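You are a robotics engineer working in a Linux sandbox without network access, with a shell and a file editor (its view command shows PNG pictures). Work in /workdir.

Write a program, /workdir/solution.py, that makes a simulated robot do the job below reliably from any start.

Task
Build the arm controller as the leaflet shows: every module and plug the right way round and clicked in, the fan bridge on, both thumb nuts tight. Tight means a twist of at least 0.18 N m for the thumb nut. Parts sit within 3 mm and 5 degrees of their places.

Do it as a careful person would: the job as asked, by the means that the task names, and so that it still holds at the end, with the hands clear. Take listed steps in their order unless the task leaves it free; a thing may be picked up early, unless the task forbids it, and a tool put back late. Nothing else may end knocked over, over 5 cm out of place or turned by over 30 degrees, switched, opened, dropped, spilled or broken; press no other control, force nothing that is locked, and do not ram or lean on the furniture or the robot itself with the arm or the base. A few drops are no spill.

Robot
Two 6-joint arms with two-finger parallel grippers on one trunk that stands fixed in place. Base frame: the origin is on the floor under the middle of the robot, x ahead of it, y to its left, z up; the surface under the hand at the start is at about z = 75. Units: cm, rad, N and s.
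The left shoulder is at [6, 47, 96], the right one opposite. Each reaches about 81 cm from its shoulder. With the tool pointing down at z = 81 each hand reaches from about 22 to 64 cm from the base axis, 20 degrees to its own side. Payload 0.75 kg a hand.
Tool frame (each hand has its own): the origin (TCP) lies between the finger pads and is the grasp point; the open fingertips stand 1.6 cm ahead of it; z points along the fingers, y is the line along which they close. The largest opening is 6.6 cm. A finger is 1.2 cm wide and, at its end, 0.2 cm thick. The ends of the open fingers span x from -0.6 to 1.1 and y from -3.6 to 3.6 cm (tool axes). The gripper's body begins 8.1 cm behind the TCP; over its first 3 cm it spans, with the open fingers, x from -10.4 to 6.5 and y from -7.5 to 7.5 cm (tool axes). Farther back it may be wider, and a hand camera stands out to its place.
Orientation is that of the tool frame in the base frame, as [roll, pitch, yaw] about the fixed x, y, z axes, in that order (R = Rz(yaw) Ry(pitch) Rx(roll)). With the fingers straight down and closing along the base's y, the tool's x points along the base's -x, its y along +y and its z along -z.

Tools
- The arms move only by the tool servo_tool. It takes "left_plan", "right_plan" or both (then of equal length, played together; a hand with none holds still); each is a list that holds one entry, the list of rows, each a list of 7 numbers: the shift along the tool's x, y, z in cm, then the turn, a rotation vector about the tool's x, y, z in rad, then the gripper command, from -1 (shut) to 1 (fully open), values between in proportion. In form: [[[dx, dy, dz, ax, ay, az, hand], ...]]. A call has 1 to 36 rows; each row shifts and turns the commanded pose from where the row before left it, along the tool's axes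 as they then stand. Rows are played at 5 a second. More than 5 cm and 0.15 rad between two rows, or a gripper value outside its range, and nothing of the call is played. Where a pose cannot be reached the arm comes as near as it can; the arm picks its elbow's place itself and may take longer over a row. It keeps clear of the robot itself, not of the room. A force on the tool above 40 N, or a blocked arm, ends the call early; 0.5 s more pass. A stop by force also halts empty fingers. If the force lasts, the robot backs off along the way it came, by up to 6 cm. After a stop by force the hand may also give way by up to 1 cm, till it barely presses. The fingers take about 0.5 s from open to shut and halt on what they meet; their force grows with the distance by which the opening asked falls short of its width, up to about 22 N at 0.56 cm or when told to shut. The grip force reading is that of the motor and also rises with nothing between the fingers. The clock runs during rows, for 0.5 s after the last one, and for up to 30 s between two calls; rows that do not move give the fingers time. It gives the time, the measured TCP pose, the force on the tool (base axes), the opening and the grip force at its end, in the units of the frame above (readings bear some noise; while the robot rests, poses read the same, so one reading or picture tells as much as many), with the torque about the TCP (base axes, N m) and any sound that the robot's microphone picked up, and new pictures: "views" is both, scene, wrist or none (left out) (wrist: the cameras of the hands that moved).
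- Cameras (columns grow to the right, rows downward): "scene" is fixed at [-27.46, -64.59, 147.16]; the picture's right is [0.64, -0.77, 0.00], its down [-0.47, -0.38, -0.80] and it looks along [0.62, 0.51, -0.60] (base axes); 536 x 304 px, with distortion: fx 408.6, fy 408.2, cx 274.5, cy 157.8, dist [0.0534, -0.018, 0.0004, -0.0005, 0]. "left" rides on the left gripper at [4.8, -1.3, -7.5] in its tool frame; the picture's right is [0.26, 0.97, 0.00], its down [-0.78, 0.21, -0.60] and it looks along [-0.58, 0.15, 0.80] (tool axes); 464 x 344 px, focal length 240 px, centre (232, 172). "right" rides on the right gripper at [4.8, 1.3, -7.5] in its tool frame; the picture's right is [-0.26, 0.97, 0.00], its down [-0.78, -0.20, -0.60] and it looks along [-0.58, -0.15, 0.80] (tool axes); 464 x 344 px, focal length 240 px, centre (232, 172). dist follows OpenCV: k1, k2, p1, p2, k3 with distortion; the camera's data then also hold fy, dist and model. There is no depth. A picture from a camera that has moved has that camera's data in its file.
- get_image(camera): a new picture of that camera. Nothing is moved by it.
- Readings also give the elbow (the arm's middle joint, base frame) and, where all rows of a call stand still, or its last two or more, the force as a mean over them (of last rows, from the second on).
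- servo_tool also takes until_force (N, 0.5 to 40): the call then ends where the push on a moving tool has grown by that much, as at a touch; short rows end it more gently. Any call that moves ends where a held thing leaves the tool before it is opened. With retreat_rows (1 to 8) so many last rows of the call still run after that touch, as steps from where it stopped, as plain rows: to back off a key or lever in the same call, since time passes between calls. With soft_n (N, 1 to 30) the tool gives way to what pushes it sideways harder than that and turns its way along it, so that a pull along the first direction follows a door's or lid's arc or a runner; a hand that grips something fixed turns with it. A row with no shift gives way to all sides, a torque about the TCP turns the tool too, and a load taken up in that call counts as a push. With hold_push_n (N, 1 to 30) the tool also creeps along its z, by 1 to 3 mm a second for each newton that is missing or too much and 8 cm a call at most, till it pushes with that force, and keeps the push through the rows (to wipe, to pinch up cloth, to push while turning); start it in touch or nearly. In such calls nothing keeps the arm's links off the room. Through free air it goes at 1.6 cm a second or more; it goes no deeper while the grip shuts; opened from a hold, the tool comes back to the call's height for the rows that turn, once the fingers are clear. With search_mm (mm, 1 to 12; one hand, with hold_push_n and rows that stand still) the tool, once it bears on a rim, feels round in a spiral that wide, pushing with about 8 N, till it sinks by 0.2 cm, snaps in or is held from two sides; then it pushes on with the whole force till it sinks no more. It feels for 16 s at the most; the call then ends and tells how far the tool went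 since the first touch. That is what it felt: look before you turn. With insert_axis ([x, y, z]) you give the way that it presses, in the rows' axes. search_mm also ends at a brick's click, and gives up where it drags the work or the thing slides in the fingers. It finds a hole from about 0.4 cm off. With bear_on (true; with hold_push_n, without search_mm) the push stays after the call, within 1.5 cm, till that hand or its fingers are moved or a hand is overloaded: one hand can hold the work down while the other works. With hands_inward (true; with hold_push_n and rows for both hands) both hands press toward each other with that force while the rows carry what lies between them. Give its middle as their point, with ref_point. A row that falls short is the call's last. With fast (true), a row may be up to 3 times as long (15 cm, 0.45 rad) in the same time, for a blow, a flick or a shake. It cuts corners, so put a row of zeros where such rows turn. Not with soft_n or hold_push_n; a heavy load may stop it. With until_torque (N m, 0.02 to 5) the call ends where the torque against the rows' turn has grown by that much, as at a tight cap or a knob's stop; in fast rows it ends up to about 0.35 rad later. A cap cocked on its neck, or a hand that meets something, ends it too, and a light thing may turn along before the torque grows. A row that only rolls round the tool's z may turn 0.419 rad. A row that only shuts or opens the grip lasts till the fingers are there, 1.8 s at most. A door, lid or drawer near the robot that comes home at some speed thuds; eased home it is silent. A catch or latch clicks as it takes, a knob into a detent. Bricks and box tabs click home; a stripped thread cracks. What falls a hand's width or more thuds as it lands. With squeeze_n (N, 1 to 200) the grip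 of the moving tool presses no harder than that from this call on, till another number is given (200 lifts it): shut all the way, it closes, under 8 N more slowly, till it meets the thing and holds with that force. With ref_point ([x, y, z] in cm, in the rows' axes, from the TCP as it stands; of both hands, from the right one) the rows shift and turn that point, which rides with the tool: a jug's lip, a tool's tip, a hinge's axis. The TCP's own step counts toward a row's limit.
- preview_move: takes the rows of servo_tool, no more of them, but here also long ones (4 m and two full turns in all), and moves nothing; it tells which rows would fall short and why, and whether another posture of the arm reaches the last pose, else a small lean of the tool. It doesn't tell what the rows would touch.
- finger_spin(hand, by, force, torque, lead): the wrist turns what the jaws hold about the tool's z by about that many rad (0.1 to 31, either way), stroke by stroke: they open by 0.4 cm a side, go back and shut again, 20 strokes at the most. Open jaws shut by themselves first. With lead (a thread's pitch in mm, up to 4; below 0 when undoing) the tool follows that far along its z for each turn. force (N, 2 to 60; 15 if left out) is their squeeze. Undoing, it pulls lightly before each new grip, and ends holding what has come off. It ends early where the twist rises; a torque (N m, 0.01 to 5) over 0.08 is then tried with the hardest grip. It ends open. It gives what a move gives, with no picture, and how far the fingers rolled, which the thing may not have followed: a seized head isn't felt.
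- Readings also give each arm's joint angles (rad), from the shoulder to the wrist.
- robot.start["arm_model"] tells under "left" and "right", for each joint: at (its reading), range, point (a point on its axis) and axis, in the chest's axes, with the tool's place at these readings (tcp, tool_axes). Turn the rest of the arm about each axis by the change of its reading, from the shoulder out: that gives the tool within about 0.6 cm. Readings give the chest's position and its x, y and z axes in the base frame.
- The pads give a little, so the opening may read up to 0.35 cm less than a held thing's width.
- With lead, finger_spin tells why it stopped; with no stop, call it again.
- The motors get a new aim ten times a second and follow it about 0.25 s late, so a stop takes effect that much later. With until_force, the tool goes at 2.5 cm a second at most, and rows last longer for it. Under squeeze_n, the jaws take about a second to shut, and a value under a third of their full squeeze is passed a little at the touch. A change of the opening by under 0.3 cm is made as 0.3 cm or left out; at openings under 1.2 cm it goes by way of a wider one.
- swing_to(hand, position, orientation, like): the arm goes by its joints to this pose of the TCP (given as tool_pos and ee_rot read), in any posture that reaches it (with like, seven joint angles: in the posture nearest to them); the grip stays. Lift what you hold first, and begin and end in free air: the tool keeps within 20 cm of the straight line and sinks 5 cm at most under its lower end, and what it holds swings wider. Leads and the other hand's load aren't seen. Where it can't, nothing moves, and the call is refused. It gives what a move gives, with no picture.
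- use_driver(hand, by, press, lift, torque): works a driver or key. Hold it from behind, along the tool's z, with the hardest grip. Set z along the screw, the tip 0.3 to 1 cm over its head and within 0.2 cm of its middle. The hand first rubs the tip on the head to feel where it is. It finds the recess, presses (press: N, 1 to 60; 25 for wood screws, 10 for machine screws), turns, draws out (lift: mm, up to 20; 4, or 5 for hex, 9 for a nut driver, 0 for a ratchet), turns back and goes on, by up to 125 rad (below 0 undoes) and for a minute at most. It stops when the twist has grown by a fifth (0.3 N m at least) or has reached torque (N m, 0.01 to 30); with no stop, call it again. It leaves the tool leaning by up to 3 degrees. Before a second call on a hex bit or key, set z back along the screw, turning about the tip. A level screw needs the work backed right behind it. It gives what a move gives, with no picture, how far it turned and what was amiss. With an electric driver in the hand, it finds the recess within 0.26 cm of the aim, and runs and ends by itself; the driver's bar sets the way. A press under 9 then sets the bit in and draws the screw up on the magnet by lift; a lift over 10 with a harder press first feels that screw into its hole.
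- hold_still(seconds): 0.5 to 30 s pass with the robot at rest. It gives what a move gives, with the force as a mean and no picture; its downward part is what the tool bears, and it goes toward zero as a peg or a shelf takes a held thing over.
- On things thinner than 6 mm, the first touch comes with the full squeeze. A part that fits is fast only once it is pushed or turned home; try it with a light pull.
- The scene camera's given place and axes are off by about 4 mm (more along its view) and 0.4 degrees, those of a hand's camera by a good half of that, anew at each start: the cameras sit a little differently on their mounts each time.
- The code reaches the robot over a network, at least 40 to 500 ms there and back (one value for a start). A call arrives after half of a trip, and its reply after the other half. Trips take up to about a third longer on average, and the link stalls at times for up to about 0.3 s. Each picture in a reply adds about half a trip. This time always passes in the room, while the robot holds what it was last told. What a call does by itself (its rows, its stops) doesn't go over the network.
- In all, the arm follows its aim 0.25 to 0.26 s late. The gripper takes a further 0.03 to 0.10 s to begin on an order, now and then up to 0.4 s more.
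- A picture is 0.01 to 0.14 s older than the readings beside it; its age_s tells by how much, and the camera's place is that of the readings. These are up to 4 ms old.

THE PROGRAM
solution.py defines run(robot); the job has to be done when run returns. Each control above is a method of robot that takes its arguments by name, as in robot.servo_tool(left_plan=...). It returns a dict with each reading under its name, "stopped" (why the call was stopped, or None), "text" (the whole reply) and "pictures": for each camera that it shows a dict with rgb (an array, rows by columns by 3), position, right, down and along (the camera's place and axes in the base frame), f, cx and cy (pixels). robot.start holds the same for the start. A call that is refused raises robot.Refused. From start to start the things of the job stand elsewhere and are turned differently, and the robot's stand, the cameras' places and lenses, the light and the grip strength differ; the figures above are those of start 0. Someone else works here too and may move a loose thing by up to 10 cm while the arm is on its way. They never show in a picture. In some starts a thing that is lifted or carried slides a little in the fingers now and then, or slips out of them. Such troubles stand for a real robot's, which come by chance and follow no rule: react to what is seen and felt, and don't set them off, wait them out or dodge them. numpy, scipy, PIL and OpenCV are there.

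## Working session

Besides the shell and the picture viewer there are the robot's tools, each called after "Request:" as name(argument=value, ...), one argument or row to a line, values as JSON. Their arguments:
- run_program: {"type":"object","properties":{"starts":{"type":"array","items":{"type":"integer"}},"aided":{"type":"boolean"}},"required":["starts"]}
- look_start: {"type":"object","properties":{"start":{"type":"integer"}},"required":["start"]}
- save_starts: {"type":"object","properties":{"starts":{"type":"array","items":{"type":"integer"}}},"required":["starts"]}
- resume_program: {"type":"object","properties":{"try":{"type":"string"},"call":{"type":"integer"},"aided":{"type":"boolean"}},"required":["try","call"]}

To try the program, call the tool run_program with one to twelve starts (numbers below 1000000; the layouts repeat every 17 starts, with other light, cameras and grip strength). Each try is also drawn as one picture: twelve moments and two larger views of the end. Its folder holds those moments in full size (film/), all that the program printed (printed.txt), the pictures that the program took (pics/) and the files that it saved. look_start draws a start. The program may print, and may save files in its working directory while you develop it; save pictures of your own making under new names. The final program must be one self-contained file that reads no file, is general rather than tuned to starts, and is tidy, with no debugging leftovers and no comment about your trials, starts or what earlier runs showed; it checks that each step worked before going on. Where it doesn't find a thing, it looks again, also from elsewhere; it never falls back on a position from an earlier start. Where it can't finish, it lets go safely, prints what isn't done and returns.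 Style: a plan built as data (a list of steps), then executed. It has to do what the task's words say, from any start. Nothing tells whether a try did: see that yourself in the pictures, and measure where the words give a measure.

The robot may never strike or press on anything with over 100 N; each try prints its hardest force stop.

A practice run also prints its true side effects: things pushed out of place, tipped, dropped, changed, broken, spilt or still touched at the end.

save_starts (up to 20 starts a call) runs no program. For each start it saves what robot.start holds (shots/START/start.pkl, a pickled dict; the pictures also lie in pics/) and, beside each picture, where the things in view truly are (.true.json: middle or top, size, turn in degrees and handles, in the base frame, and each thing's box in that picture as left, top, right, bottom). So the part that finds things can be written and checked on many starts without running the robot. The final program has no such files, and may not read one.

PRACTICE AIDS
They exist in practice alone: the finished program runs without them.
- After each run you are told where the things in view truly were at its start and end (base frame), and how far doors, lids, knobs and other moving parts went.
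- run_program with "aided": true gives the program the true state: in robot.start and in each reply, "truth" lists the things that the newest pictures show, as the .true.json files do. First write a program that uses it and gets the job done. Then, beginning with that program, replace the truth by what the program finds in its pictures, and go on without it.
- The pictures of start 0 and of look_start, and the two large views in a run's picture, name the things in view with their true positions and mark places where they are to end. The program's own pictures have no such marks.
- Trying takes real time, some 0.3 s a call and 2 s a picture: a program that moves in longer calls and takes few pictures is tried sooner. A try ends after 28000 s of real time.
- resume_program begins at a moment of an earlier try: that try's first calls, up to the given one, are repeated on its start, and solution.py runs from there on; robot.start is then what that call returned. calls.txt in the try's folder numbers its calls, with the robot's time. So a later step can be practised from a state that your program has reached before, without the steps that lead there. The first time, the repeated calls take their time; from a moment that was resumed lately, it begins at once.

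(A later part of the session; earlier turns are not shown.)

```bash
cd /workdir && cut -c1-170 runs/025_start6/log.txt | head -330
```

```text
== look_over_kit () t 0
      ! 3 ["right joints allow a turn about the tool's z of: [2.967, -2.967]"] F [1.2 3.3 0.1] T -0.01
      ! 4 ["right joints allow a turn about the tool's z of: [2.967, -2.967]"] F [6.  2.  2.1] T 0.0
      ! 5 ["left joints allow a turn about the tool's z of: [3.84, -2.094]"] F [-2.5  2.7 -1.4] T 0.01
  look 1 left board 0.77 [-8.2 -2.1  1.8 -0.5  1.6  0.3] sd [1.4 1.6 0.6]
  look 1 left board 0.44 [-6.1 -3.7  2.3 -1.   1.1  0.5] sd [1.8 2.2 0.9]
  look 1 left board 0.77 [-8.2 -2.1  1.8 -0.5  1.6  0.3] sd [1.4 1.6 0.6]
  look 1 left board 0.77 [-8.2 -2.1  1.8 -0.5  1.6  0.3] sd [1.4 1.6 0.6]
      ! 6 ["left joints allow a turn about the tool's z of: [3.84, -2.094]"] F [-0.1 -1.1  2.3] T -0.01
  look 1 left board 0.76 [-0.5 -0.7 -0.6  0.1  0.2  0.1] sd [0.9 1.  0.4]
      ! 7 ["left joints allow a turn about the tool's z of: [4.887, -1.047]"] F [-1.4  0.8  1.5] T -0.02
  look 2 left board 0.71 [ 3.4 -1.  -0.9  0.1  0.1  0.1] sd [0.4 0.4 0.2]
      ! 8 ["left joints allow a turn about the tool's z of: [2.618, -3.316]"] F [ 2.3 -2.5 -1.5] T 0.05
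  look 3 left board 0.73 [-1.1  0.3 -0.6 -0.1  0.3  0. ] sd [0.3 0.3 0.2]
      ! 9 ["left joints allow a turn about the tool's z of: [3.84, -2.094]"] F [-0.7  0.6 -3.8] T -0.06
  look 4 left board 0.77 [-0.3  0.5  0.3 -0.1  0.1 -0. ] sd [0.6 0.7 0.4]
      ! 10 ["left joints allow a turn about the tool's z of: [3.491, -2.443]"] F [ 3.1 -1.7  0.8] T -0.02
  look 5 left board 0.83 [-5.   1.1 -1.6  0.1  0.   0. ] sd [0.8 0.5 0.7]
      ! 11 ["left joints allow a turn about the tool's z of: [4.189, -1.745]"] F [-3.5  5.5 -2.6] T 0.01
  look 6 left board 0.70 [ 0.9  0.3 -1.7  0.   0.  -0. ] sd [0.8 0.5 0.9]
    found yellow driver [ 19.6 204.6   0.    0.    0.   -0.5]
    found white driver [-43.9 132.6   0.   -0.   -0.    1.8]
    found terminal plug [ -41.8 -209.2    0.    -0.     0.     1.6]
    found terminal plug [ -43.4 -138.9    0.    -0.    -0.     1.9]
    found fan bridge [106.6   0.2   0.   -0.   -0.    1.5]
    found thumb nut [  30.1 -207.1    0.    -0.    -0.     2.1]
    found processor [ 87.9 180.9   0.   -0.   -0.    0.5]
    found regulator [  99.2 -140.3    0.     0.     0.     0.9]
    found relay [  99.5 -210.9   -0.    -0.    -0.    -0.7]
    found red driver [ 24.3 135.1  -0.    0.    0.   -0.9]
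      ! 12 ["left joints allow a turn about the tool's z of: [3.84, -2.094]"] F [ 3.8 -3.5  0.5] T -0.01
  look 7 left board 0.75 [-0.   0.1  0.1  0.   0.  -0. ] sd [0.6 0.5 0.3]
    found thumb nut [  25.2 -135.4   -0.    -0.    -0.     1.5]
== plug_in ('processor', 'processor') t 63
  route processor 0.2 left   0.1s
pick processor left yaw -90 tilt 0.00 at [42.05 38.36 75.4 ] call 12
      ! 13 ["left joints allow a turn about the tool's z of: [1.745, -4.189]"] F [ 0.5 -0.6  2.3] T -0.02
      ! 14 ["left joints allow a turn about the tool's z of: [1.745, -4.189]"] F [1.3 0.6 1.9] T 0.02
  look 8 left board 0.71 [ 0.2  0.2  0.2 -0.1  0.1  0.1] sd [1.4 0.6 0.7]
    follow processor 0.72 1.00 [-0.3  0.2  0.3  0.   0.  -0.7]
      ! 15 ["left joints allow a turn about the tool's z of: [1.745, -4.189]"] F [0.9 0.1 2.5] T 0.04
  look 9 left board 0.75 [ 0.1  0.3  0.2 -0.   0.1  0.1] sd [1.3 0.5 0.8]
    follow processor 0.62 0.99 [-0.4  0.1  0.  -0.   0.   0.3]
      ! 16 ["left joints allow a turn about the tool's z of: [1.745, -4.189]"] F [ 1.3 -0.7  1.5] T 0.06
      ! 17 ["left joints allow a turn about the tool's z of: [1.745, -4.189]"] F [ 1.4 -0.1  1.3] T 0.04
      ! 18 ["left joints allow a turn about the tool's z of: [1.745, -4.189]"] F [ 0.8 -0.4  1.6] T 0.04
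      ! 19 ["left joints allow a turn about the tool's z of: [1.745, -4.189]"] F [0.5 0.6 2.4] T 0.0
      ! 20 ["left joints allow a turn about the tool's z of: [1.745, -4.189]"] F [ 1.1 -0.2  1.7] T 0.0
      ! 21 ["left joints allow a turn about the tool's z of: [1.745, -4.189]"] F [ 1.1 -0.4  2.2] T 0.03
      ! 22 ["left joints allow a turn about the tool's z of: [1.745, -4.189]"] F [ 0.5 -0.4  1.6] T 0.03
    ease 7 steps, left -0.01 [-0.8  0.2] F [ 0.5 -0.4  1.6]
      ! 23 ["left joints allow a turn about the tool's z of: [1.745, -4.189]"] F [-1.38  0.09  3.5 ] T 0.02
  holds w 1.89 [ 0.  -0.2  0.1 -0.   0.   0. ]
      ! 24 ["left joints allow a turn about the tool's z of: [1.745, -4.189]"] F [-0.2 -0.1 -3. ] T 0.0
      ! 25 ["left joints allow a turn about the tool's z of: [1.745, -4.189]"] F [-0.3 -0.4 -3.3] T 0.02
      ! 26 ["left joints allow a turn about the tool's z of: [2.094, -3.84]"] F [ 0.4 -0.4  1.8] T 0.03
      ! 27 ["left joints allow a turn about the tool's z of: [2.094, -3.84]"] F [ 1.6 -1.7  2.5] T 0.0
  look 10 left board 0.69 [ 0.1  0.1 -0.1  0.  -0.1  0.1] sd [0.1 0.2 0.1]
    in hand [ 0.2 -0.8  0.2 -0.8  0.   0.4]
      ! 28 ["left joints allow a turn about the tool's z of: [2.094, -3.84]"] F [0.8 0.  1.4] T 0.01
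  look 11 left board 0.71 [-0.  -0.2 -0.   0.3 -0.1  0.1] sd [0.1 0.1 0.1]
    in hand [ 0.1 -0.9  0.3 -1.1 -0.1  0.2]
      ! 29 ["left joints allow a turn about the tool's z of: [2.094, -3.84]"] F [ 1.1 -1.3  1.2] T -0.02
      ! 30 ["left joints allow a turn about the tool's z of: [2.094, -3.84]"] F [0.8 0.4 2.1] T 0.0
      ! 31 ["left joints allow a turn about the tool's z of: [2.094, -3.84]"] F [-0.9  1.8  2.6] T 0.03
      ! 32 ["left joints allow a turn about the tool's z of: [2.094, -3.84]"] F [-0.5  2.8  3.6] T 0.03
      ! 33 ["left joints allow a turn about the tool's z of: [2.094, -3.84]"] F [-1.5  2.2  1.7] T -0.02
      ! 34 ["left joints allow a turn about the tool's z of: [2.094, -3.84]"] F [-3.   2.1  1.1] T 0.01
      ! 35 ["left joints allow a turn about the tool's z of: [2.094, -3.84]"] F [-1.8  2.6  1.7] T 0.07
      ! 36 ["left joints allow a turn about the tool's z of: [2.094, -3.84]"] F [-1.2  1.6  1.9] T 0.01
      ! 37 ["left joints allow a turn about the tool's z of: [2.094, -3.84]"] F [-2.2  1.8  3.7] T 0.01
      ! 38 ["left joints allow a turn about the tool's z of: [2.094, -3.84]"] F [-3.8  2.7  8.9] T 0.05
    ease 10 steps, left 0.14 [ 0.2 -0.5] F [-3.8  2.7  8.9]
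      ! 39 ["left joints allow a turn about the tool's z of: [2.094, -3.84]"] F [-0.54  0.58 10.65] T 0.01
      ! 40 ["left joints allow a turn about the tool's z of: [2.094, -3.84]"] F [ 0.89  0.03 15.81] T -0.03
      ! 41 ["left joints allow a turn about the tool's z of: [2.094, -3.84]", 'heard: snap'] F [ 0.46 -0.95 17.82] T 0.03
    press 3 steps click F [ 0.46 -0.95 17.82] moved [-0.   0.5 -1.2]
      ! 42 ["left joints allow a turn about the tool's z of: [2.094, -3.84]"] F [-1.59  1.84  6.8 ] T -0.02
      ! 43 ["left joints allow a turn about the tool's z of: [2.094, -3.84]"] F [-2.01  1.89  1.59] T -0.02
      ! 44 ["left joints allow a turn about the tool's z of: [2.094, -3.84]", 'heard: pop'] F [ 0.1  0.7 -2.7] T 0.01
  look 12 left board 0.66 [ 0.5 -0.4  0.1  0.1 -0.1 -0. ] sd [0.1 0.1 0.1]
    inspect processor 0.85 1.00 [-0.2 -0.2  1.2 -0.4  0.5  0.2]
== plug_in ('regulator', 'regulator') t 115
  route regulator 0.3 left   0.1s
pick regulator left yaw 90 tilt 0.00 at [43.42  6.24 75.4 ] call 44
      ! 45 ["left joints allow a turn about the tool's z of: [2.094, -3.84]"] F [-0.9  0.3 -2.7] T -0.01
      ! 46 ["left joints allow a turn about the tool's z of: [5.411, -0.524]"] F [-0.6  0.4  0.6] T -0.01
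      ! 47 ["left joints allow a turn about the tool's z of: [5.411, -0.524]"] F [ 1.  -1.   1.4] T 0.03
  look 13 left board 0.76 [-0.2 -0.8 -0.  -0.  -0.1 -0. ] sd [0.6 0.5 0.8]
    follow regulator 0.75 1.00 [-1.6  0.6  0.1 -0.  -0.  -1.3]
      ! 48 ["left joints allow a turn about the tool's z of: [5.411, -0.524]"] F [ 1.3 -0.3  1.7] T 0.03
  look 14 left board 0.72 [-0.2 -0.4  0.1 -0.  -0.  -0.1] sd [0.8 0.4 0.7]
    follow regulator 0.70 0.99 [-0.1 -0.3  0.5  0.   0.   0.3]
      ! 49 ["left joints allow a turn about the tool's z of: [5.411, -0.524]"] F [-2.1  3.5  1.1] T 0.02
      ! 50 ["left joints allow a turn about the tool's z of: [5.411, -0.524]"] F [-4.8  4.9  2. ] T -0.01
      ! 51 ["left joints allow a turn about the tool's z of: [5.411, -0.524]"] F [-5.4  5.2  1. ] T -0.01
      ! 52 ["left joints allow a turn about the tool's z of: [5.411, -0.524]"] F [-2.9  2.9  1.5] T 0.0
      ! 53 ["left joints allow a turn about the tool's z of: [5.411, -0.524]"] F [-2.9  4.1  1.2] T 0.0
      ! 54 ["left joints allow a turn about the tool's z of: [5.411, -0.524]"] F [-3.   3.3  1.4] T 0.0
    ease 6 steps, left -0.02 [-1.2  1.3] F [-3.   3.3  1.4]
      ! 55 ["left joints allow a turn about the tool's z of: [5.411, -0.524]"] F [-4.66  5.24  1.39] T 0.02
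  holds w 1.28 [-0.  -1.4  0.2 -0.6  0.   0. ]
      ! 56 ["left joints allow a turn about the tool's z of: [5.411, -0.524]"] F [ 0.5  1.  -3.1] T 0.0
      ! 57 ["left joints allow a turn about the tool's z of: [5.411, -0.524]"] F [ 0.1  0.6 -3.4] T 0.04
      ! 58 ["left joints allow a turn about the tool's z of: [5.411, -0.524]"] F [ 0.7 -0.5  2.5] T 0.02
      ! 59 ["left joints allow a turn about the tool's z of: [5.411, -0.524]"] F [-1.   1.   0.7] T 0.01
  look 15 left board 0.68 [ 0.3  0.3 -0.5 -0.2  0.3  0. ] sd [0.1 0.1 0.1]
    in hand [ 0.  -0.7  0.3  1.6  0.1  0.4]
      ! 60 ["left joints allow a turn about the tool's z of: [5.411, -0.698]"] F [-0.2 -1.1  1.4] T -0.03
  look 16 left board 0.64 [ 0.3  0.  -0.3 -0.2  0.2 -0.1] sd [0.1 0.1 0.1]
    in hand [-0.2 -0.4  0.1  2.3  0.5  0.4]
      ! 61 ["left joints allow a turn about the tool's z of: [5.411, -0.698]"] F [ 0.5 -1.1  2.1] T -0.04
      ! 62 ["left joints allow a turn about the tool's z of: [5.411, -0.698]"] F [0.9 0.3 1. ] T -0.03
      ! 63 ["left joints allow a turn about the tool's z of: [5.411, -0.698]"] F [-0.1 -0.4  1.4] T 0.0
      ! 64 ["left joints allow a turn about the tool's z of: [5.411, -0.698]"] F [-1.3  0.7  1.9] T -0.03
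      ! 65 ["left joints allow a turn about the tool's z of: [5.411, -0.698]"] F [-2.1  2.9  3.3] T 0.0
      ! 66 ["left joints allow a turn about the tool's z of: [5.411, -0.698]"] F [-2.8  3.7  1. ] T 0.04
      ! 67 ["left joints allow a turn about the tool's z of: [5.411, -0.698]"] F [-3.8  3.8  1.1] T 0.0
      ! 68 ["left joints allow a turn about the tool's z of: [5.411, -0.698]"] F [-2.4  2.8  0.8] T -0.02
      ! 69 ["left joints allow a turn about the tool's z of: [5.411, -0.698]"] F [-2.1  4.5  3.8] T 0.02
      ! 70 ["left joints allow a turn about the tool's z of: [5.411, -0.698]"] F [-2.9  3.8  5.3] T 0.01
      ! 71 ["left joints allow a turn about the tool's z of: [5.411, -0.698]"] F [-4.1  6.4 10.9] T 0.02
    ease 11 steps, left 0.03 [-0.3  0.8] F [-4.1  6.4 10.9]
      ! 72 ["left joints allow a turn about the tool's z of: [5.411, -0.698]"] F [-1.46  1.12 13.01] T 0.0
      ! 73 ["left joints allow a turn about the tool's z of: [5.411, -0.698]", 'heard: snap'] F [-0.98  0.39 16.94] T 0.05
    press 2 steps click F [-0.98  0.39 16.94] moved [-0.3  0.4 -0.8]
      ! 74 ["left joints allow a turn about the tool's z of: [5.411, -0.698]"] F [ 0.86 -0.59  7.05] T -0.02
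      ! 75 ["left joints allow a turn about the tool's z of: [5.411, -0.698]"] F [0.02 0.33 1.47] T 0.0
      ! 76 ["left joints allow a turn about the tool's z of: [5.411, -0.698]"] F [-0.7  1.  -2.9] T -0.07
      ! 77 ["left joints allow a turn about the tool's z of: [5.411, -0.698]"] F [ 1.7 -0.7 -2.1] T 0.02
  look 17 left board 0.71 [ 0.   0.2 -0.3 -0.1  0.2 -0.2] sd [0.2 0.2 0.2]
    inspect regulator 0.81 1.00 [-0.1  0.3  0.8  0.9  0.1 -0.5]
== plug_in ('relay', 'relay') t 170
  route relay 5.1 left   0.1s
pick relay left yaw 90 tilt 0.36 at [43.51 -0.81 75.4 ] call 77
      ! 78 ["left joints allow a turn about the tool's z of: [5.411, -0.698]"] F [ 0.3  0.2 -3.8] T -0.02
      ! 79 ["left joints allow a turn about the tool's z of: [5.236, -0.698]"] F [ 0.9 -2.1  1.4] T -0.04
      ! 80 ["left joints allow a turn about the tool's z of: [5.236, -0.698]"] F [-2.2  2.1  0.8] T 0.05
  look 18 left board 0.76 [ 0.  -0.2 -0.3 -0.  -0.   0. ] sd [0.9 0.7 0.8]
    follow relay 0.87 1.00 [-1.5  1.6 -0.  -0.  -0.   0.3]
      ! 81 ["left joints allow a turn about the tool's z of: [5.236, -0.698]"] F [ 2.  -1.   1.3] T -0.07
  look 19 left board 0.53 [-0.2 -1.   0.1  0.   0.   0. ] sd [1.  0.7 0.7]
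    follow relay 0.81 1.00 [ 0.1  0.   0.   0.  -0.   0.4]
      ! 82 ["left joints allow a turn about the tool's z of: [5.236, -0.698]"] F [ 0.4 -1.1  1.6] T -0.03
      ! 83 ["left joints allow a turn about the tool's z of: [5.236, -0.698]"] F [ 1.7 -1.6  1.4] T -0.03
      ! 84 ["left joints allow a turn about the tool's z of: [5.236, -0.698]"] F [-1.3  1.3  2.4] T -0.02
      ! 85 ["left joints allow a turn about the tool's z of: [5.236, -0.698]"] F [-4.8  5.5  1.3] T 0.07
      ! 86 ["left joints allow a turn about the tool's z of: [5.236, -0.698]"] F [-5.   4.9  2. ] T 0.03
      ! 87 ["left joints allow a turn about the tool's z of: [5.236, -0.698]"] F [-3.5  2.7  1.2] T -0.01
      ! 88 ["left joints allow a turn about the tool's z of: [5.236, -0.698]"] F [-2.9  3.7  1.8] T -0.1
      ! 89 ["left joints allow a turn about the tool's z of: [5.236, -0.698]"] F [-2.4  3.2  1. ] T -0.05
    ease 8 steps, left -0.06 [-0.8  1.5] F [-2.4  3.2  1. ]
      ! 90 ["left joints allow a turn about the tool's z of: [5.236, -0.698]"] F [-1.2   1.15  1.49] T -0.04
  holds w 1.47 [-0.  -1.6  0.6 -0.4  0.  -0. ]
      ! 91 ["left joints allow a turn about the tool's z of: [5.411, -0.698]"] F [-0.9 -0.4 -3.7] T 0.07
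      ! 92 ["left joints allow a turn about the tool's z of: [5.411, -0.698]"] F [ 0.1  0.2 -2.5] T 0.03
      ! 93 ["left joints allow a turn about the tool's z of: [5.061, -1.047]"] F [ 1.  -0.8  1.7] T -0.09
      ! 94 ["left joints allow a turn about the tool's z of: [5.061, -1.047]"] F [0.7 0.2 0.6] T 0.01
  look 20 left board 0.65 [ 0.6  0.7  0.  -0.2  0.2  0.1] sd [0.1 0.1 0.2]
    in hand [ 0.  -1.6  1.1 -0.   0.   0.2]
      ! 95 ["left joints allow a turn about the tool's z of: [4.887, -1.047]"] F [ 0.2 -0.3  2.4] T -0.04
  look 21 left board 0.59 [ 0.2  0.8  0.5 -0.1 -0.1  0. ] sd [0.1 0.1 0.1]
    in hand [-0.  -1.4  1.3  0.5  0.2  0.3]
      ! 96 ["left joints allow a turn about the tool's z of: [4.887, -1.047]"] F [ 0.1 -0.4  1.1] T -0.04
      ! 97 ["left joints allow a turn about the tool's z of: [4.887, -1.047]"] F [ 1.1 -1.2  2.1] T -0.07
      ! 98 ["left joints allow a turn about the tool's z of: [4.887, -1.047]"] F [ 1.  -0.2  1.1] T -0.05
      ! 99 ["left joints allow a turn about the tool's z of: [4.887, -1.047]"] F [ 0.4 -0.5  1.5] T -0.09
      ! 100 ["left joints allow a turn about the tool's z of: [4.887, -1.047]"] F [-0.4 -0.3  4.3] T -0.05
      ! 101 ["left joints allow a turn about the tool's z of: [4.887, -1.047]"] F [-0.5  0.6  8.8] T -0.06
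    ease 6 steps, left 0.22 [0.  0.4] F [-0.5  0.6  8.8]
      ! 102 ["left joints allow a turn about the tool's z of: [4.887, -1.047]"] F [-1.44  0.44 14.83] T 0.05
      ! 103 ["left joints allow a turn about the tool's z of: [4.887, -1.047]", 'heard: snap'] F [ 0.04 -1.11 18.02] T 0.08
    press 2 steps click F [ 0.04 -1.11 18.02] moved [-0.3  0.1 -0.9]
      ! 104 ["left joints allow a turn about the tool's z of: [4.887, -1.047]"] F [0.41 0.76 7.94] T -0.18
      ! 105 ["left joints allow a turn about the tool's z of: [4.887, -1.047]"] F [ 0.84 -0.66  2.6 ] T -0.04
      ! 106 ["left joints allow a turn about the tool's z of: [5.061, -1.047]"] F [ 0.4  0.4 -4.2] T 0.05
      ! 107 ["left joints allow a turn about the tool's z of: [5.061, -1.047]"] F [ 0.6  0.1 -2.6] T 0.03
  look 22 left board 0.67 [ 0.2  0.6  0.1 -0.   0.2  0.2] sd [0.1 0.2 0.2]
    inspect relay 0.88 1.00 [-0.   0.1  1.2 -0.3 -0.7 -0.4]
== plug_in ('red driver', 'BASE') t 217
  route red driver 0.3 left   0.1s
pick red driver left yaw 0 tilt 0.00 at [35.64 33.76 75.4 ] call 107
      ! 108 ["left joints allow a turn about the tool's z of: [5.061, -1.047]"] F [ 0.6  0.4 -3.4] T 0.1
      ! 109 ["left joints allow a turn about the tool's z of: [3.491, -2.618]"] F [ 1.7 -0.6  2.3] T -0.01
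      ! 110 ["left joints allow a turn about the tool's z of: [3.491, -2.618]"] F [-0.2 -0.5  1.1] T 0.04
  look 23 left board 0.73 [-0.3 -0.2  1.  -0.  -0.3  0.1] sd [0.2 0.2 0.2]
    follow red driver 0.75 0.94 [-0.7  0.5  0.   0.  -0.   1.2]
      ! 111 ["left joints allow a turn about the tool's z of: [3.491, -2.443]"] F [ 0.6 -0.5  2.5] T 0.0
  look 24 left board 0.60 [-0.3 -0.5  0.3 -0.2 -0.1 -0. ] sd [0.2 0.1 0.2]
    follow red driver 0.75 0.94 [-0.1  0.1 -0.   0.   0.  -0.1]
      ! 112 ["left joints allow a turn about the tool's z of: [3.491, -2.443]"] F [ 1.  -0.2  0.6] T -0.02
      ! 113 ["left joints allow a turn about the tool's z of: [3.491, -2.443]"] F [ 1.7 -0.7  1.7] T -0.02
      ! 114 ["left joints allow a turn about the tool's z of: [3.491, -2.443]"] F [ 1.5 -0.6  1.6] T -0.02
      ! 115 ["left joints allow a turn about the tool's z of: [3.491, -2.443]"] F [ 1.5 -0.9  2.3] T 0.0
      ! 116 ["left joints allow a turn about the tool's z of: [3.491, -2.443]"] F [ 2.  -0.2  2. ] T -0.02
      ! 117 ["left joints allow a turn about the tool's z of: [3.491, -2.443]"] F [ 1.2 -0.6  2.5] T -0.01
      ! 118 ["left joints allow a turn about the tool's z of: [3.491, -2.443]"] F [ 1.6 -0.6  2.4] T -0.03
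      ! 119 ["left joints allow a turn about the tool's z of: [3.491, -2.443]"] F [ 0.8 -1.   1.5] T -0.06
      ! 120 ["left joints allow a turn about the tool's z of: [3.491, -2.443]"] F [ 0.4 -1.4  2. ] T -0.07
    ease 9 steps, left -0.04 [-0.7  0.4] F [ 0.4 -1.4  2. ]
      ! 121 ["left joints allow a turn about the tool's z of: [3.491, -2.443]"] F [-1.2   0.11  7.22] T 0.0
  holds w 1.32 [0.7 0.  0.4 0.  0.  0. ]
      ! 122 ["left joints allow a turn about the tool's z of: [3.491, -2.443]"] F [ 1.2 -0.4 -3.3] T 0.05
      ! 123 ["left joints allow a turn about the tool's z of: [3.84, -2.269]"] F [ 0.9 -0.7  2.2] T 0.03
      ! 124 ["left joints allow a turn about the tool's z of: [3.84, -2.269]"] F [-0.2  0.2  1.2] T -0.05
  look 25 left board 0.68 [-0.3  0.5 -0.5  0.1  0.1 -0. ] sd [0.1 0.1 0.1]
    in hand [ 1.1  0.1  0.4  0.2 -0.7 -1. ]
      ! 125 ["left joints allow a turn about the tool's z of: [3.665, -2.269]"] F [ 0.4 -1.2  1.4] T 0.0
  look 26 left board 0.66 [-0.   0.3 -0.5  0.2  0.1  0. ] sd [0.1 0.1 0.1]
    in hand [ 1.3  0.1  0.4  0.1 -2.1 -0.9]
      ! 126 ["left joints allow a turn about the tool's z of: [3.665, -2.269]"] F [ 0.6 -0.3  2.6] T 0.01
      ! 127 ["left joints allow a turn about the tool's z of: [3.665, -2.269]"] F [-0.2 -0.4  2.4] T 0.03
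      ! 128 ["left joints allow a turn about the tool's z of: [3.665, -2.269]"] F [ 0.3 -0.2  1.9] T 0.01
      ! 129 ["left joints allow a turn about the tool's z of: [3.665, -2.269]"] F [0.1 0.1 2.5] T 0.05
      ! 130 ["left joints allow a turn about the tool's z of: [3.665, -2.269]"] F [-0.9  0.6  1. ] T 0.02
      ! 131 ["left joints allow a turn about the tool's z of: [3.665, -2.269]"] F [-0.9  1.1  0.8] T -0.03
      ! 132 ["left joints allow a turn about the tool's z of: [3.665, -2.269]"] F [-2.6  0.6  2.3] T 0.03
      ! 133 ["left joints allow a turn about the tool's z of: [3.665, -2.269]"] F [-2.1  1.5  2.7] T -0.01
      ! 134 ["left joints allow a turn about the tool's z of: [3.665, -2.269]"] F [-3.1  1.5  2.2] T 0.0
      ! 135 ["left joints allow a turn about the tool's z of: [3.665, -2.269]"] F [0.5 0.2 2.7] T -0.02
      ! 136 ["left joints allow a turn about the tool's z of: [3.665, -2.269]"] F [-2.1  1.1  4.3] T 0.02
      ! 137 ["left joints allow a turn about the tool's z of: [3.665, -2.269]"] F [-2.9  2.   8.9] T 0.03
    ease 12 steps, left 0.04 [ 0.5 -0.3] F [-2.9  2.   8.9]
      ! 138 ["left joints allow a turn about the tool's z of: [3.665, -2.269]"] F [-0.79  0.49 12.34] T 0.02
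      ! 139 ["left joints allow a turn about the tool's z of: [3.665, -2.269]"] F [ 0.12 -0.51 15.91] T 0.06
      ! 140 ["left joints allow a turn about the tool's z of: [3.665, -2.269]", 'heard: snap'] F [-0.42  0.06 22.39] T -0.02
    press 3 steps click F [-0.42  0.06 22.39] moved [-0.1  0.2 -1.3]
      ! 141 ["left joints allow a turn about the tool's z of: [3.665, -2.269]"] F [-2.26  0.6  10.43] T -0.03
      ! 142 ["left joints allow a turn about the tool's z of: [3.665, -2.269]"] F [-0.86  0.45  2.04] T -0.02
      ! 143 ["left joints allow a turn about the tool's z of: [3.665, -2.269]", 'heard: pop'] F [-0.1 -0.6 -2.9] T 0.06
  look 27 left board 0.68 [0.1 0.9 0.5 0.1 0.  0.1] sd [0.2 0.1 0.1]
    inspect red driver 0.71 0.83 [-0.1 -0.2 -0.  -0.1 -0.1  0.3]
== plug_in ('yellow driver', 'LIFT') t 271
  route yellow driver 8.2 left   0.0s
pick yellow driver left yaw 0 tilt 0.00 at [35.52 40.87 75.41] call 143
      ! 144 ["left joints allow a turn about the tool's z of: [3.665, -2.269]"] F [-0.1 -0.3 -3.9] T 0.0
      ! 145 ["left joints allow a turn about the tool's z of: [3.316, -2.793]"] F [ 1.1 -0.7  1.7] T -0.04
      ! 146 ["left joints allow a turn about the tool's z of: [3.316, -2.793]"] F [0.8 0.1 1.6] T 0.01
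  look 28 left board 0.63 [ 0.3  0.4  0.  -0.1 -0.   0.1] sd [0.7 0.6 0.5]
    follow yellow driver 0.64 0.95 [ 0.1 -1.   0.   0.  -0.   0.8]
      ! 147 ["left joints allow a turn about the tool's z of: [3.316, -2.793]"] F [1.1 0.4 1. ] T -0.01
  look 29 left board 0.00 [0. 0. 0. 0. 0. 0.] sd [1.  1.  0.6]
    follow yellow driver 0.51 0.94 [ 0.   0.4  0.  -0.  -0.  -0.1]
      ! 148 ["left joints allow a turn about the tool's z of: [3.316, -2.793]"] F [0.9 0.4 0.1] T 0.02
      ! 149 ["left joints allow a turn about the tool's z of: [3.316, -2.793]"] F [ 0.5 -0.5  2. ] T -0.01
      ! 150 ["left joints allow a turn about the tool's z of: [3.316, -2.793]"] F [ 0.7 -0.6  2.4] T 0.04
      ! 151 ["left joints allow a turn about the tool's z of: [3.316, -2.793]"] F [-0.1 -0.5  1.6] T -0.01
      ! 152 ["left joints allow a turn about the tool's z of: [3.316, -2.793]"] F [ 1.6 -0.1  0.9] T -0.01
      ! 153 ["left joints allow a turn about the tool's z of: [3.316, -2.793]"] F [ 0.6 -0.4  1.4] T 0.0
      ! 154 ["left joints allow a turn about the tool's z of: [3.316, -2.793]"] F [0.  0.3 2.4] T -0.02
      ! 155 ["left joints allow a turn about the tool's z of: [3.316, -2.793]"] F [0.8 0.8 2.5] T -0.01
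    ease 8 steps, left -0.06 [-0.6  1. ] F [0.8 0.8 2.5]
      ! 156 ["left joints allow a turn about the tool's z of: [3.316, -2.793]"] F [ 1.37 -0.37  4.33] T 0.04
  holds w 1.32 [ 0.6  0.   0.6  0.  -0.2  0. ]
      ! 157 ["left joints allow a turn about the tool's z of: [3.316, -2.793]"] F [ 0.6 -0.2 -2.4] T 0.0
      ! 158 ["left joints allow a turn about the tool's z of: [3.84, -2.094]"] F [-0.4 -0.1  1.8] T 0.0
      ! 159 ["left joints allow a turn about the tool's z of: [3.84, -2.094]"] F [ 0.9 -1.2  1.7] T -0.03
  look 30 left board 0.68 [-0.8 -0.8 -0.1 -0.1  0.1 -0.3] sd [0.1 0.1 0.1]
    in hand [ 0.5  0.   0.6 -0.5 -2.  -0.3]
      ! 160 ["left joints allow a turn about the tool's z of: [3.84, -2.269]"] F [-4.   2.8  0.9] T -0.05
      ! 161 ["left joints allow a turn about the tool's z of: [3.84, -2.269]"] F [-3.4  2.5  1.1] T -0.01
  look 31 left board 0.64 [-0.  -0.4  0.1 -0.1  0.2 -0.1] sd [0.1 0.1 0.1]
    in hand [ 0.4 -0.1  0.9 -0.8 -2.4 -0.3]
      ! 162 ["left joints allow a turn about the tool's z of: [3.84, -2.269]"] F [-1.2  0.6  1.6] T -0.03
      ! 163 ["left joints allow a turn about the tool's z of: [3.84, -2.269]"] F [1.5 0.6 2.4] T -0.05
      ! 164 ["left joints allow a turn about the tool's z of: [3.84, -2.269]"] F [ 0.1 -1.   2.6] T -0.03
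      ! 165 ["left joints allow a turn about the tool's z of: [3.84, -2.269]"] F [ 1.1 -2.   1.6] T -0.02
      ! 166 ["left joints allow a turn about the tool's z of: [3.84, -2.269]"] F [-0.2 -1.1  1.6] T -0.02
      ! 167 ["left joints allow a turn about the tool's z of: [3.84, -2.269]"] F [ 1.5 -1.6  1. ] T -0.01
      ! 168 ["left joints allow a turn about the tool's z of: [3.84, -2.269]"] F [ 0.9 -0.7  2.1] T 0.01
      ! 169 ["left joints allow a turn about the tool's z of: [3.84, -2.269]"] F [1.  0.2 1.3] T -0.02
      ! 170 ["left joints allow a turn about the tool's z of: [3.84, -2.269]"] F [-0.1  1.4  5.6] T -0.02
      ! 171 ["left joints allow a turn about the tool's z of: [3.84, -2.269]"] F [-1.8  2.4 12.8] T -0.06
    ease 10 steps, left 0.13 [ 0.6 -0. ] F [-1.8  2.4 12.8]
      ! 172 ["left joints allow a turn about the tool's z of: [3.84, -2.269]"] F [-0.39  0.55 16.63] T 0.03
      ! 173 ["left joints allow a turn about the tool's z of: [3.84, -2.269]", 'heard: snap'] F [ 0.64 -0.64 19.99] T 0.01
    press 2 steps click F [ 0.64 -0.64 19.99] moved [-0.3  0.1 -0.7]
      ! 174 ["left joints allow a turn about the tool's z of: [3.84, -2.269]"] F [-2.91  1.71 -1.46] T 0.01
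      ! 175 ["left joints allow a turn about the tool's z of: [3.84, -2.269]"] F [-2.06  1.91  0.14] T -0.02
      ! 176 ["left joints allow a turn about the tool's z of: [3.84, -2.269]"] F [-0.2  0.5 -3.9] T 0.03
  look 32 left board 0.66 [-0.3 -0.1 -0.1 -0.1  0.3 -0.1] sd [0.1 0.1 0.1]
    inspect yellow driver 0.80 0.92 [-0.1 -0.1  0.8 -0.1 -0.6 -0.1]
== plug_in ('white driver', 'GRIP') t 321
  route white driver 0.1 left   0.1s
pick white driver left yaw 180 tilt 0.00 at [29.14 33.73 75.4 ] call 176
      ! 177 ["left joints allow a turn about the tool's z of: [3.84, -2.094]"] F [-0.4  0.4 -3.5] T 0.04
      ! 178 ["left joints allow a turn about the tool's z of: [0.524, -5.585]"] F [ 1.8 -0.4  1.5] T -0.03
      ! 179 ["left joints allow a turn about the tool's z of: [0.524, -5.585]"] F [ 0.3 -0.3  2.8] T 0.04
  look 33 left board 0.71 [ 0.4  0.8  0.6 -0.2 -0.2  0.2] sd [0.1 0.1 0.2]
    follow white driver 0.70 1.00 [-0.1  0.1  0.1  0.   0.  -1. ]
      ! 180 ["left joints allow a turn about the tool's z of: [0.349, -5.585]"] F [ 0.4 -1.5  2.5] T 0.01
  look 34 left board 0.69 [-0.1 -0.1  0.2 -0.1 -0.1  0.1] sd [0.2 0.1 0.3]
    follow white driver 0.67 1.00 [-0.1 -0.2  0.1  0.  -0.   0.3]
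      ! 181 ["left joints allow a turn about the tool's z of: [0.349, -5.585]"] F [ 0.4 -1.6  2.1] T -0.01
      ! 182 ["left joints allow a turn about the tool's z of: [0.349, -5.585]"] F [ 1.5 -0.8  1.8] T 0.0
      ! 183 ["left joints allow a turn about the tool's z of: [0.349, -5.585]"] F [0.4 0.  1.6] T 0.03
      ! 184 ["left joints allow a turn about the tool's z of: [0.349, -5.585]"] F [0.3 0.1 2.4] T -0.02
      ! 185 ["left joints allow a turn about the tool's z of: [0.524, -5.585]"] F [ 0.5 -0.4  2.4] T -0.02
      ! 186 ["left joints allow a turn about the tool's z of: [0.524, -5.585]"] F [ 0.7 -0.7  2.5] T -0.01
      ! 187 ["left joints allow a turn about the tool's z of: [0.524, -5.585]"] F [ 0.3 -0.3  2.6] T -0.04
    ease 7 steps, left -0.01 [-0.4  0.2] F [ 0.3 -0.3  2.6]
      ! 188 ["left joints allow a turn about the tool's z of: [0.524, -5.585]"] F [ 1.31 -0.68  1.29] T -0.02
  holds w 1.30 [ 0.4  0.   0.1  0.  -0.   0. ]
      ! 189 ["left joints allow a turn about the tool's z of: [0.349, -5.585]"] F [-1.5 -0.6 -3.7] T -0.03
      ! 190 ["left joints allow a turn about the tool's z of: [0.873, -5.236]"] F [ 0.6 -1.3  1.8] T 0.02
      ! 191 ["left joints allow a turn about the tool's z of: [0.698, -5.236]"] F [0.7 0.3 2.3] T -0.08
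  look 35 left board 0.69 [-0.   0.  -0.1  0.2 -0.  -0. ] sd [0.1 0.1 0.1]
    in hand [ 1.1 -0.1  0.7 -0.2 -2.1  0.1]
      ! 192 ["left joints allow a turn about the tool's z of: [0.698, -5.236]"] F [-2.4  2.4  1.7] T 0.0
      ! 193 ["left joints allow a turn about the tool's z of: [0.698, -5.236]"] F [-1.9  2.4  0.4] T 0.01
  look 36 left board 0.67 [-0.2 -0.3  0.1  0.2 -0.1 -0. ] sd [0.  0.  0.1]
    in hand [ 2.1 -0.1  1.  -0.3 -5.5  0.1]
      ! 194 ["left joints allow a turn about the tool's z of: [0.698, -5.236]"] F [-1.3  1.1  2.1] T 0.0
      ! 195 ["left joints allow a turn about the tool's z of: [0.698, -5.236]"] F [ 0.5 -0.4  2.4] T 0.0
      ! 196 ["left joints allow a turn about the tool's z of: [0.698, -5.236]"] F [ 1.2 -1.3  0.7] T 0.01
      ! 197 ["left joints allow a turn about the tool's z of: [0.698, -5.236]"] F [ 1.  -0.9  1.1] T 0.03
      ! 198 ["left joints allow a turn about the tool's z of: [0.698, -5.236]"] F [ 1.4 -1.5  0.9] T -0.05
      ! 199 ["left joints allow a turn about the tool's z of: [0.698, -5.236]"] F [-0.6 -0.2  2. ] T -0.03
      ! 200 ["left joints allow a turn about the tool's z of: [0.698, -5.236]"] F [ 1.8 -1.8  5.4] T -0.02
      ! 201 ["left joints allow a turn about the tool's z of: [0.698, -5.236]"] F [0.1 1.  9.6] T -0.02
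    ease 8 steps, left 0.58 [-0.1 -0.3] F [0.1 1.  9.6]
      ! 202 ["left joints allow a turn about the tool's z of: [0.698, -5.236]"] F [-2.8   2.93  0.77] T 0.03
      ! 203 ["left joints allow a turn about the tool's z of: [0.698, -5.236]"] F [-1.7  0.5 -3.3] T 0.0
      ! 204 ["left joints allow a turn about the tool's z of: [0.698, -5.236]"] F [-0.7  0.7 -1.3] T -0.02
      ! 205 ["left joints allow a turn about the tool's z of: [0.698, -5.236]"] F [ 0.4 -0.1 -0.7] T -0.06
      ! 206 ["left joints allow a turn about the tool's z of: [0.698, -5.236]"] F [0.1 1.4 1.3] T -0.01
  look 37 left board 0.70 [ 0.1 -0.4  0.1  0.2 -0.1  0. ] sd [0.1 0.1 0.1]
    in hand [ 2.2 -0.1  1.1 -0.1 -5.6  0.5]
      ! 207 ["left joints allow a turn about the tool's z of: [0.698, -5.236]"] F [-1.1  0.9  0.5] T -0.05
      ! 208 ["left joints allow a turn about the tool's z of: [0.698, -5.236]"] F [ 0.6 -0.6  1.6] T -0.01
```

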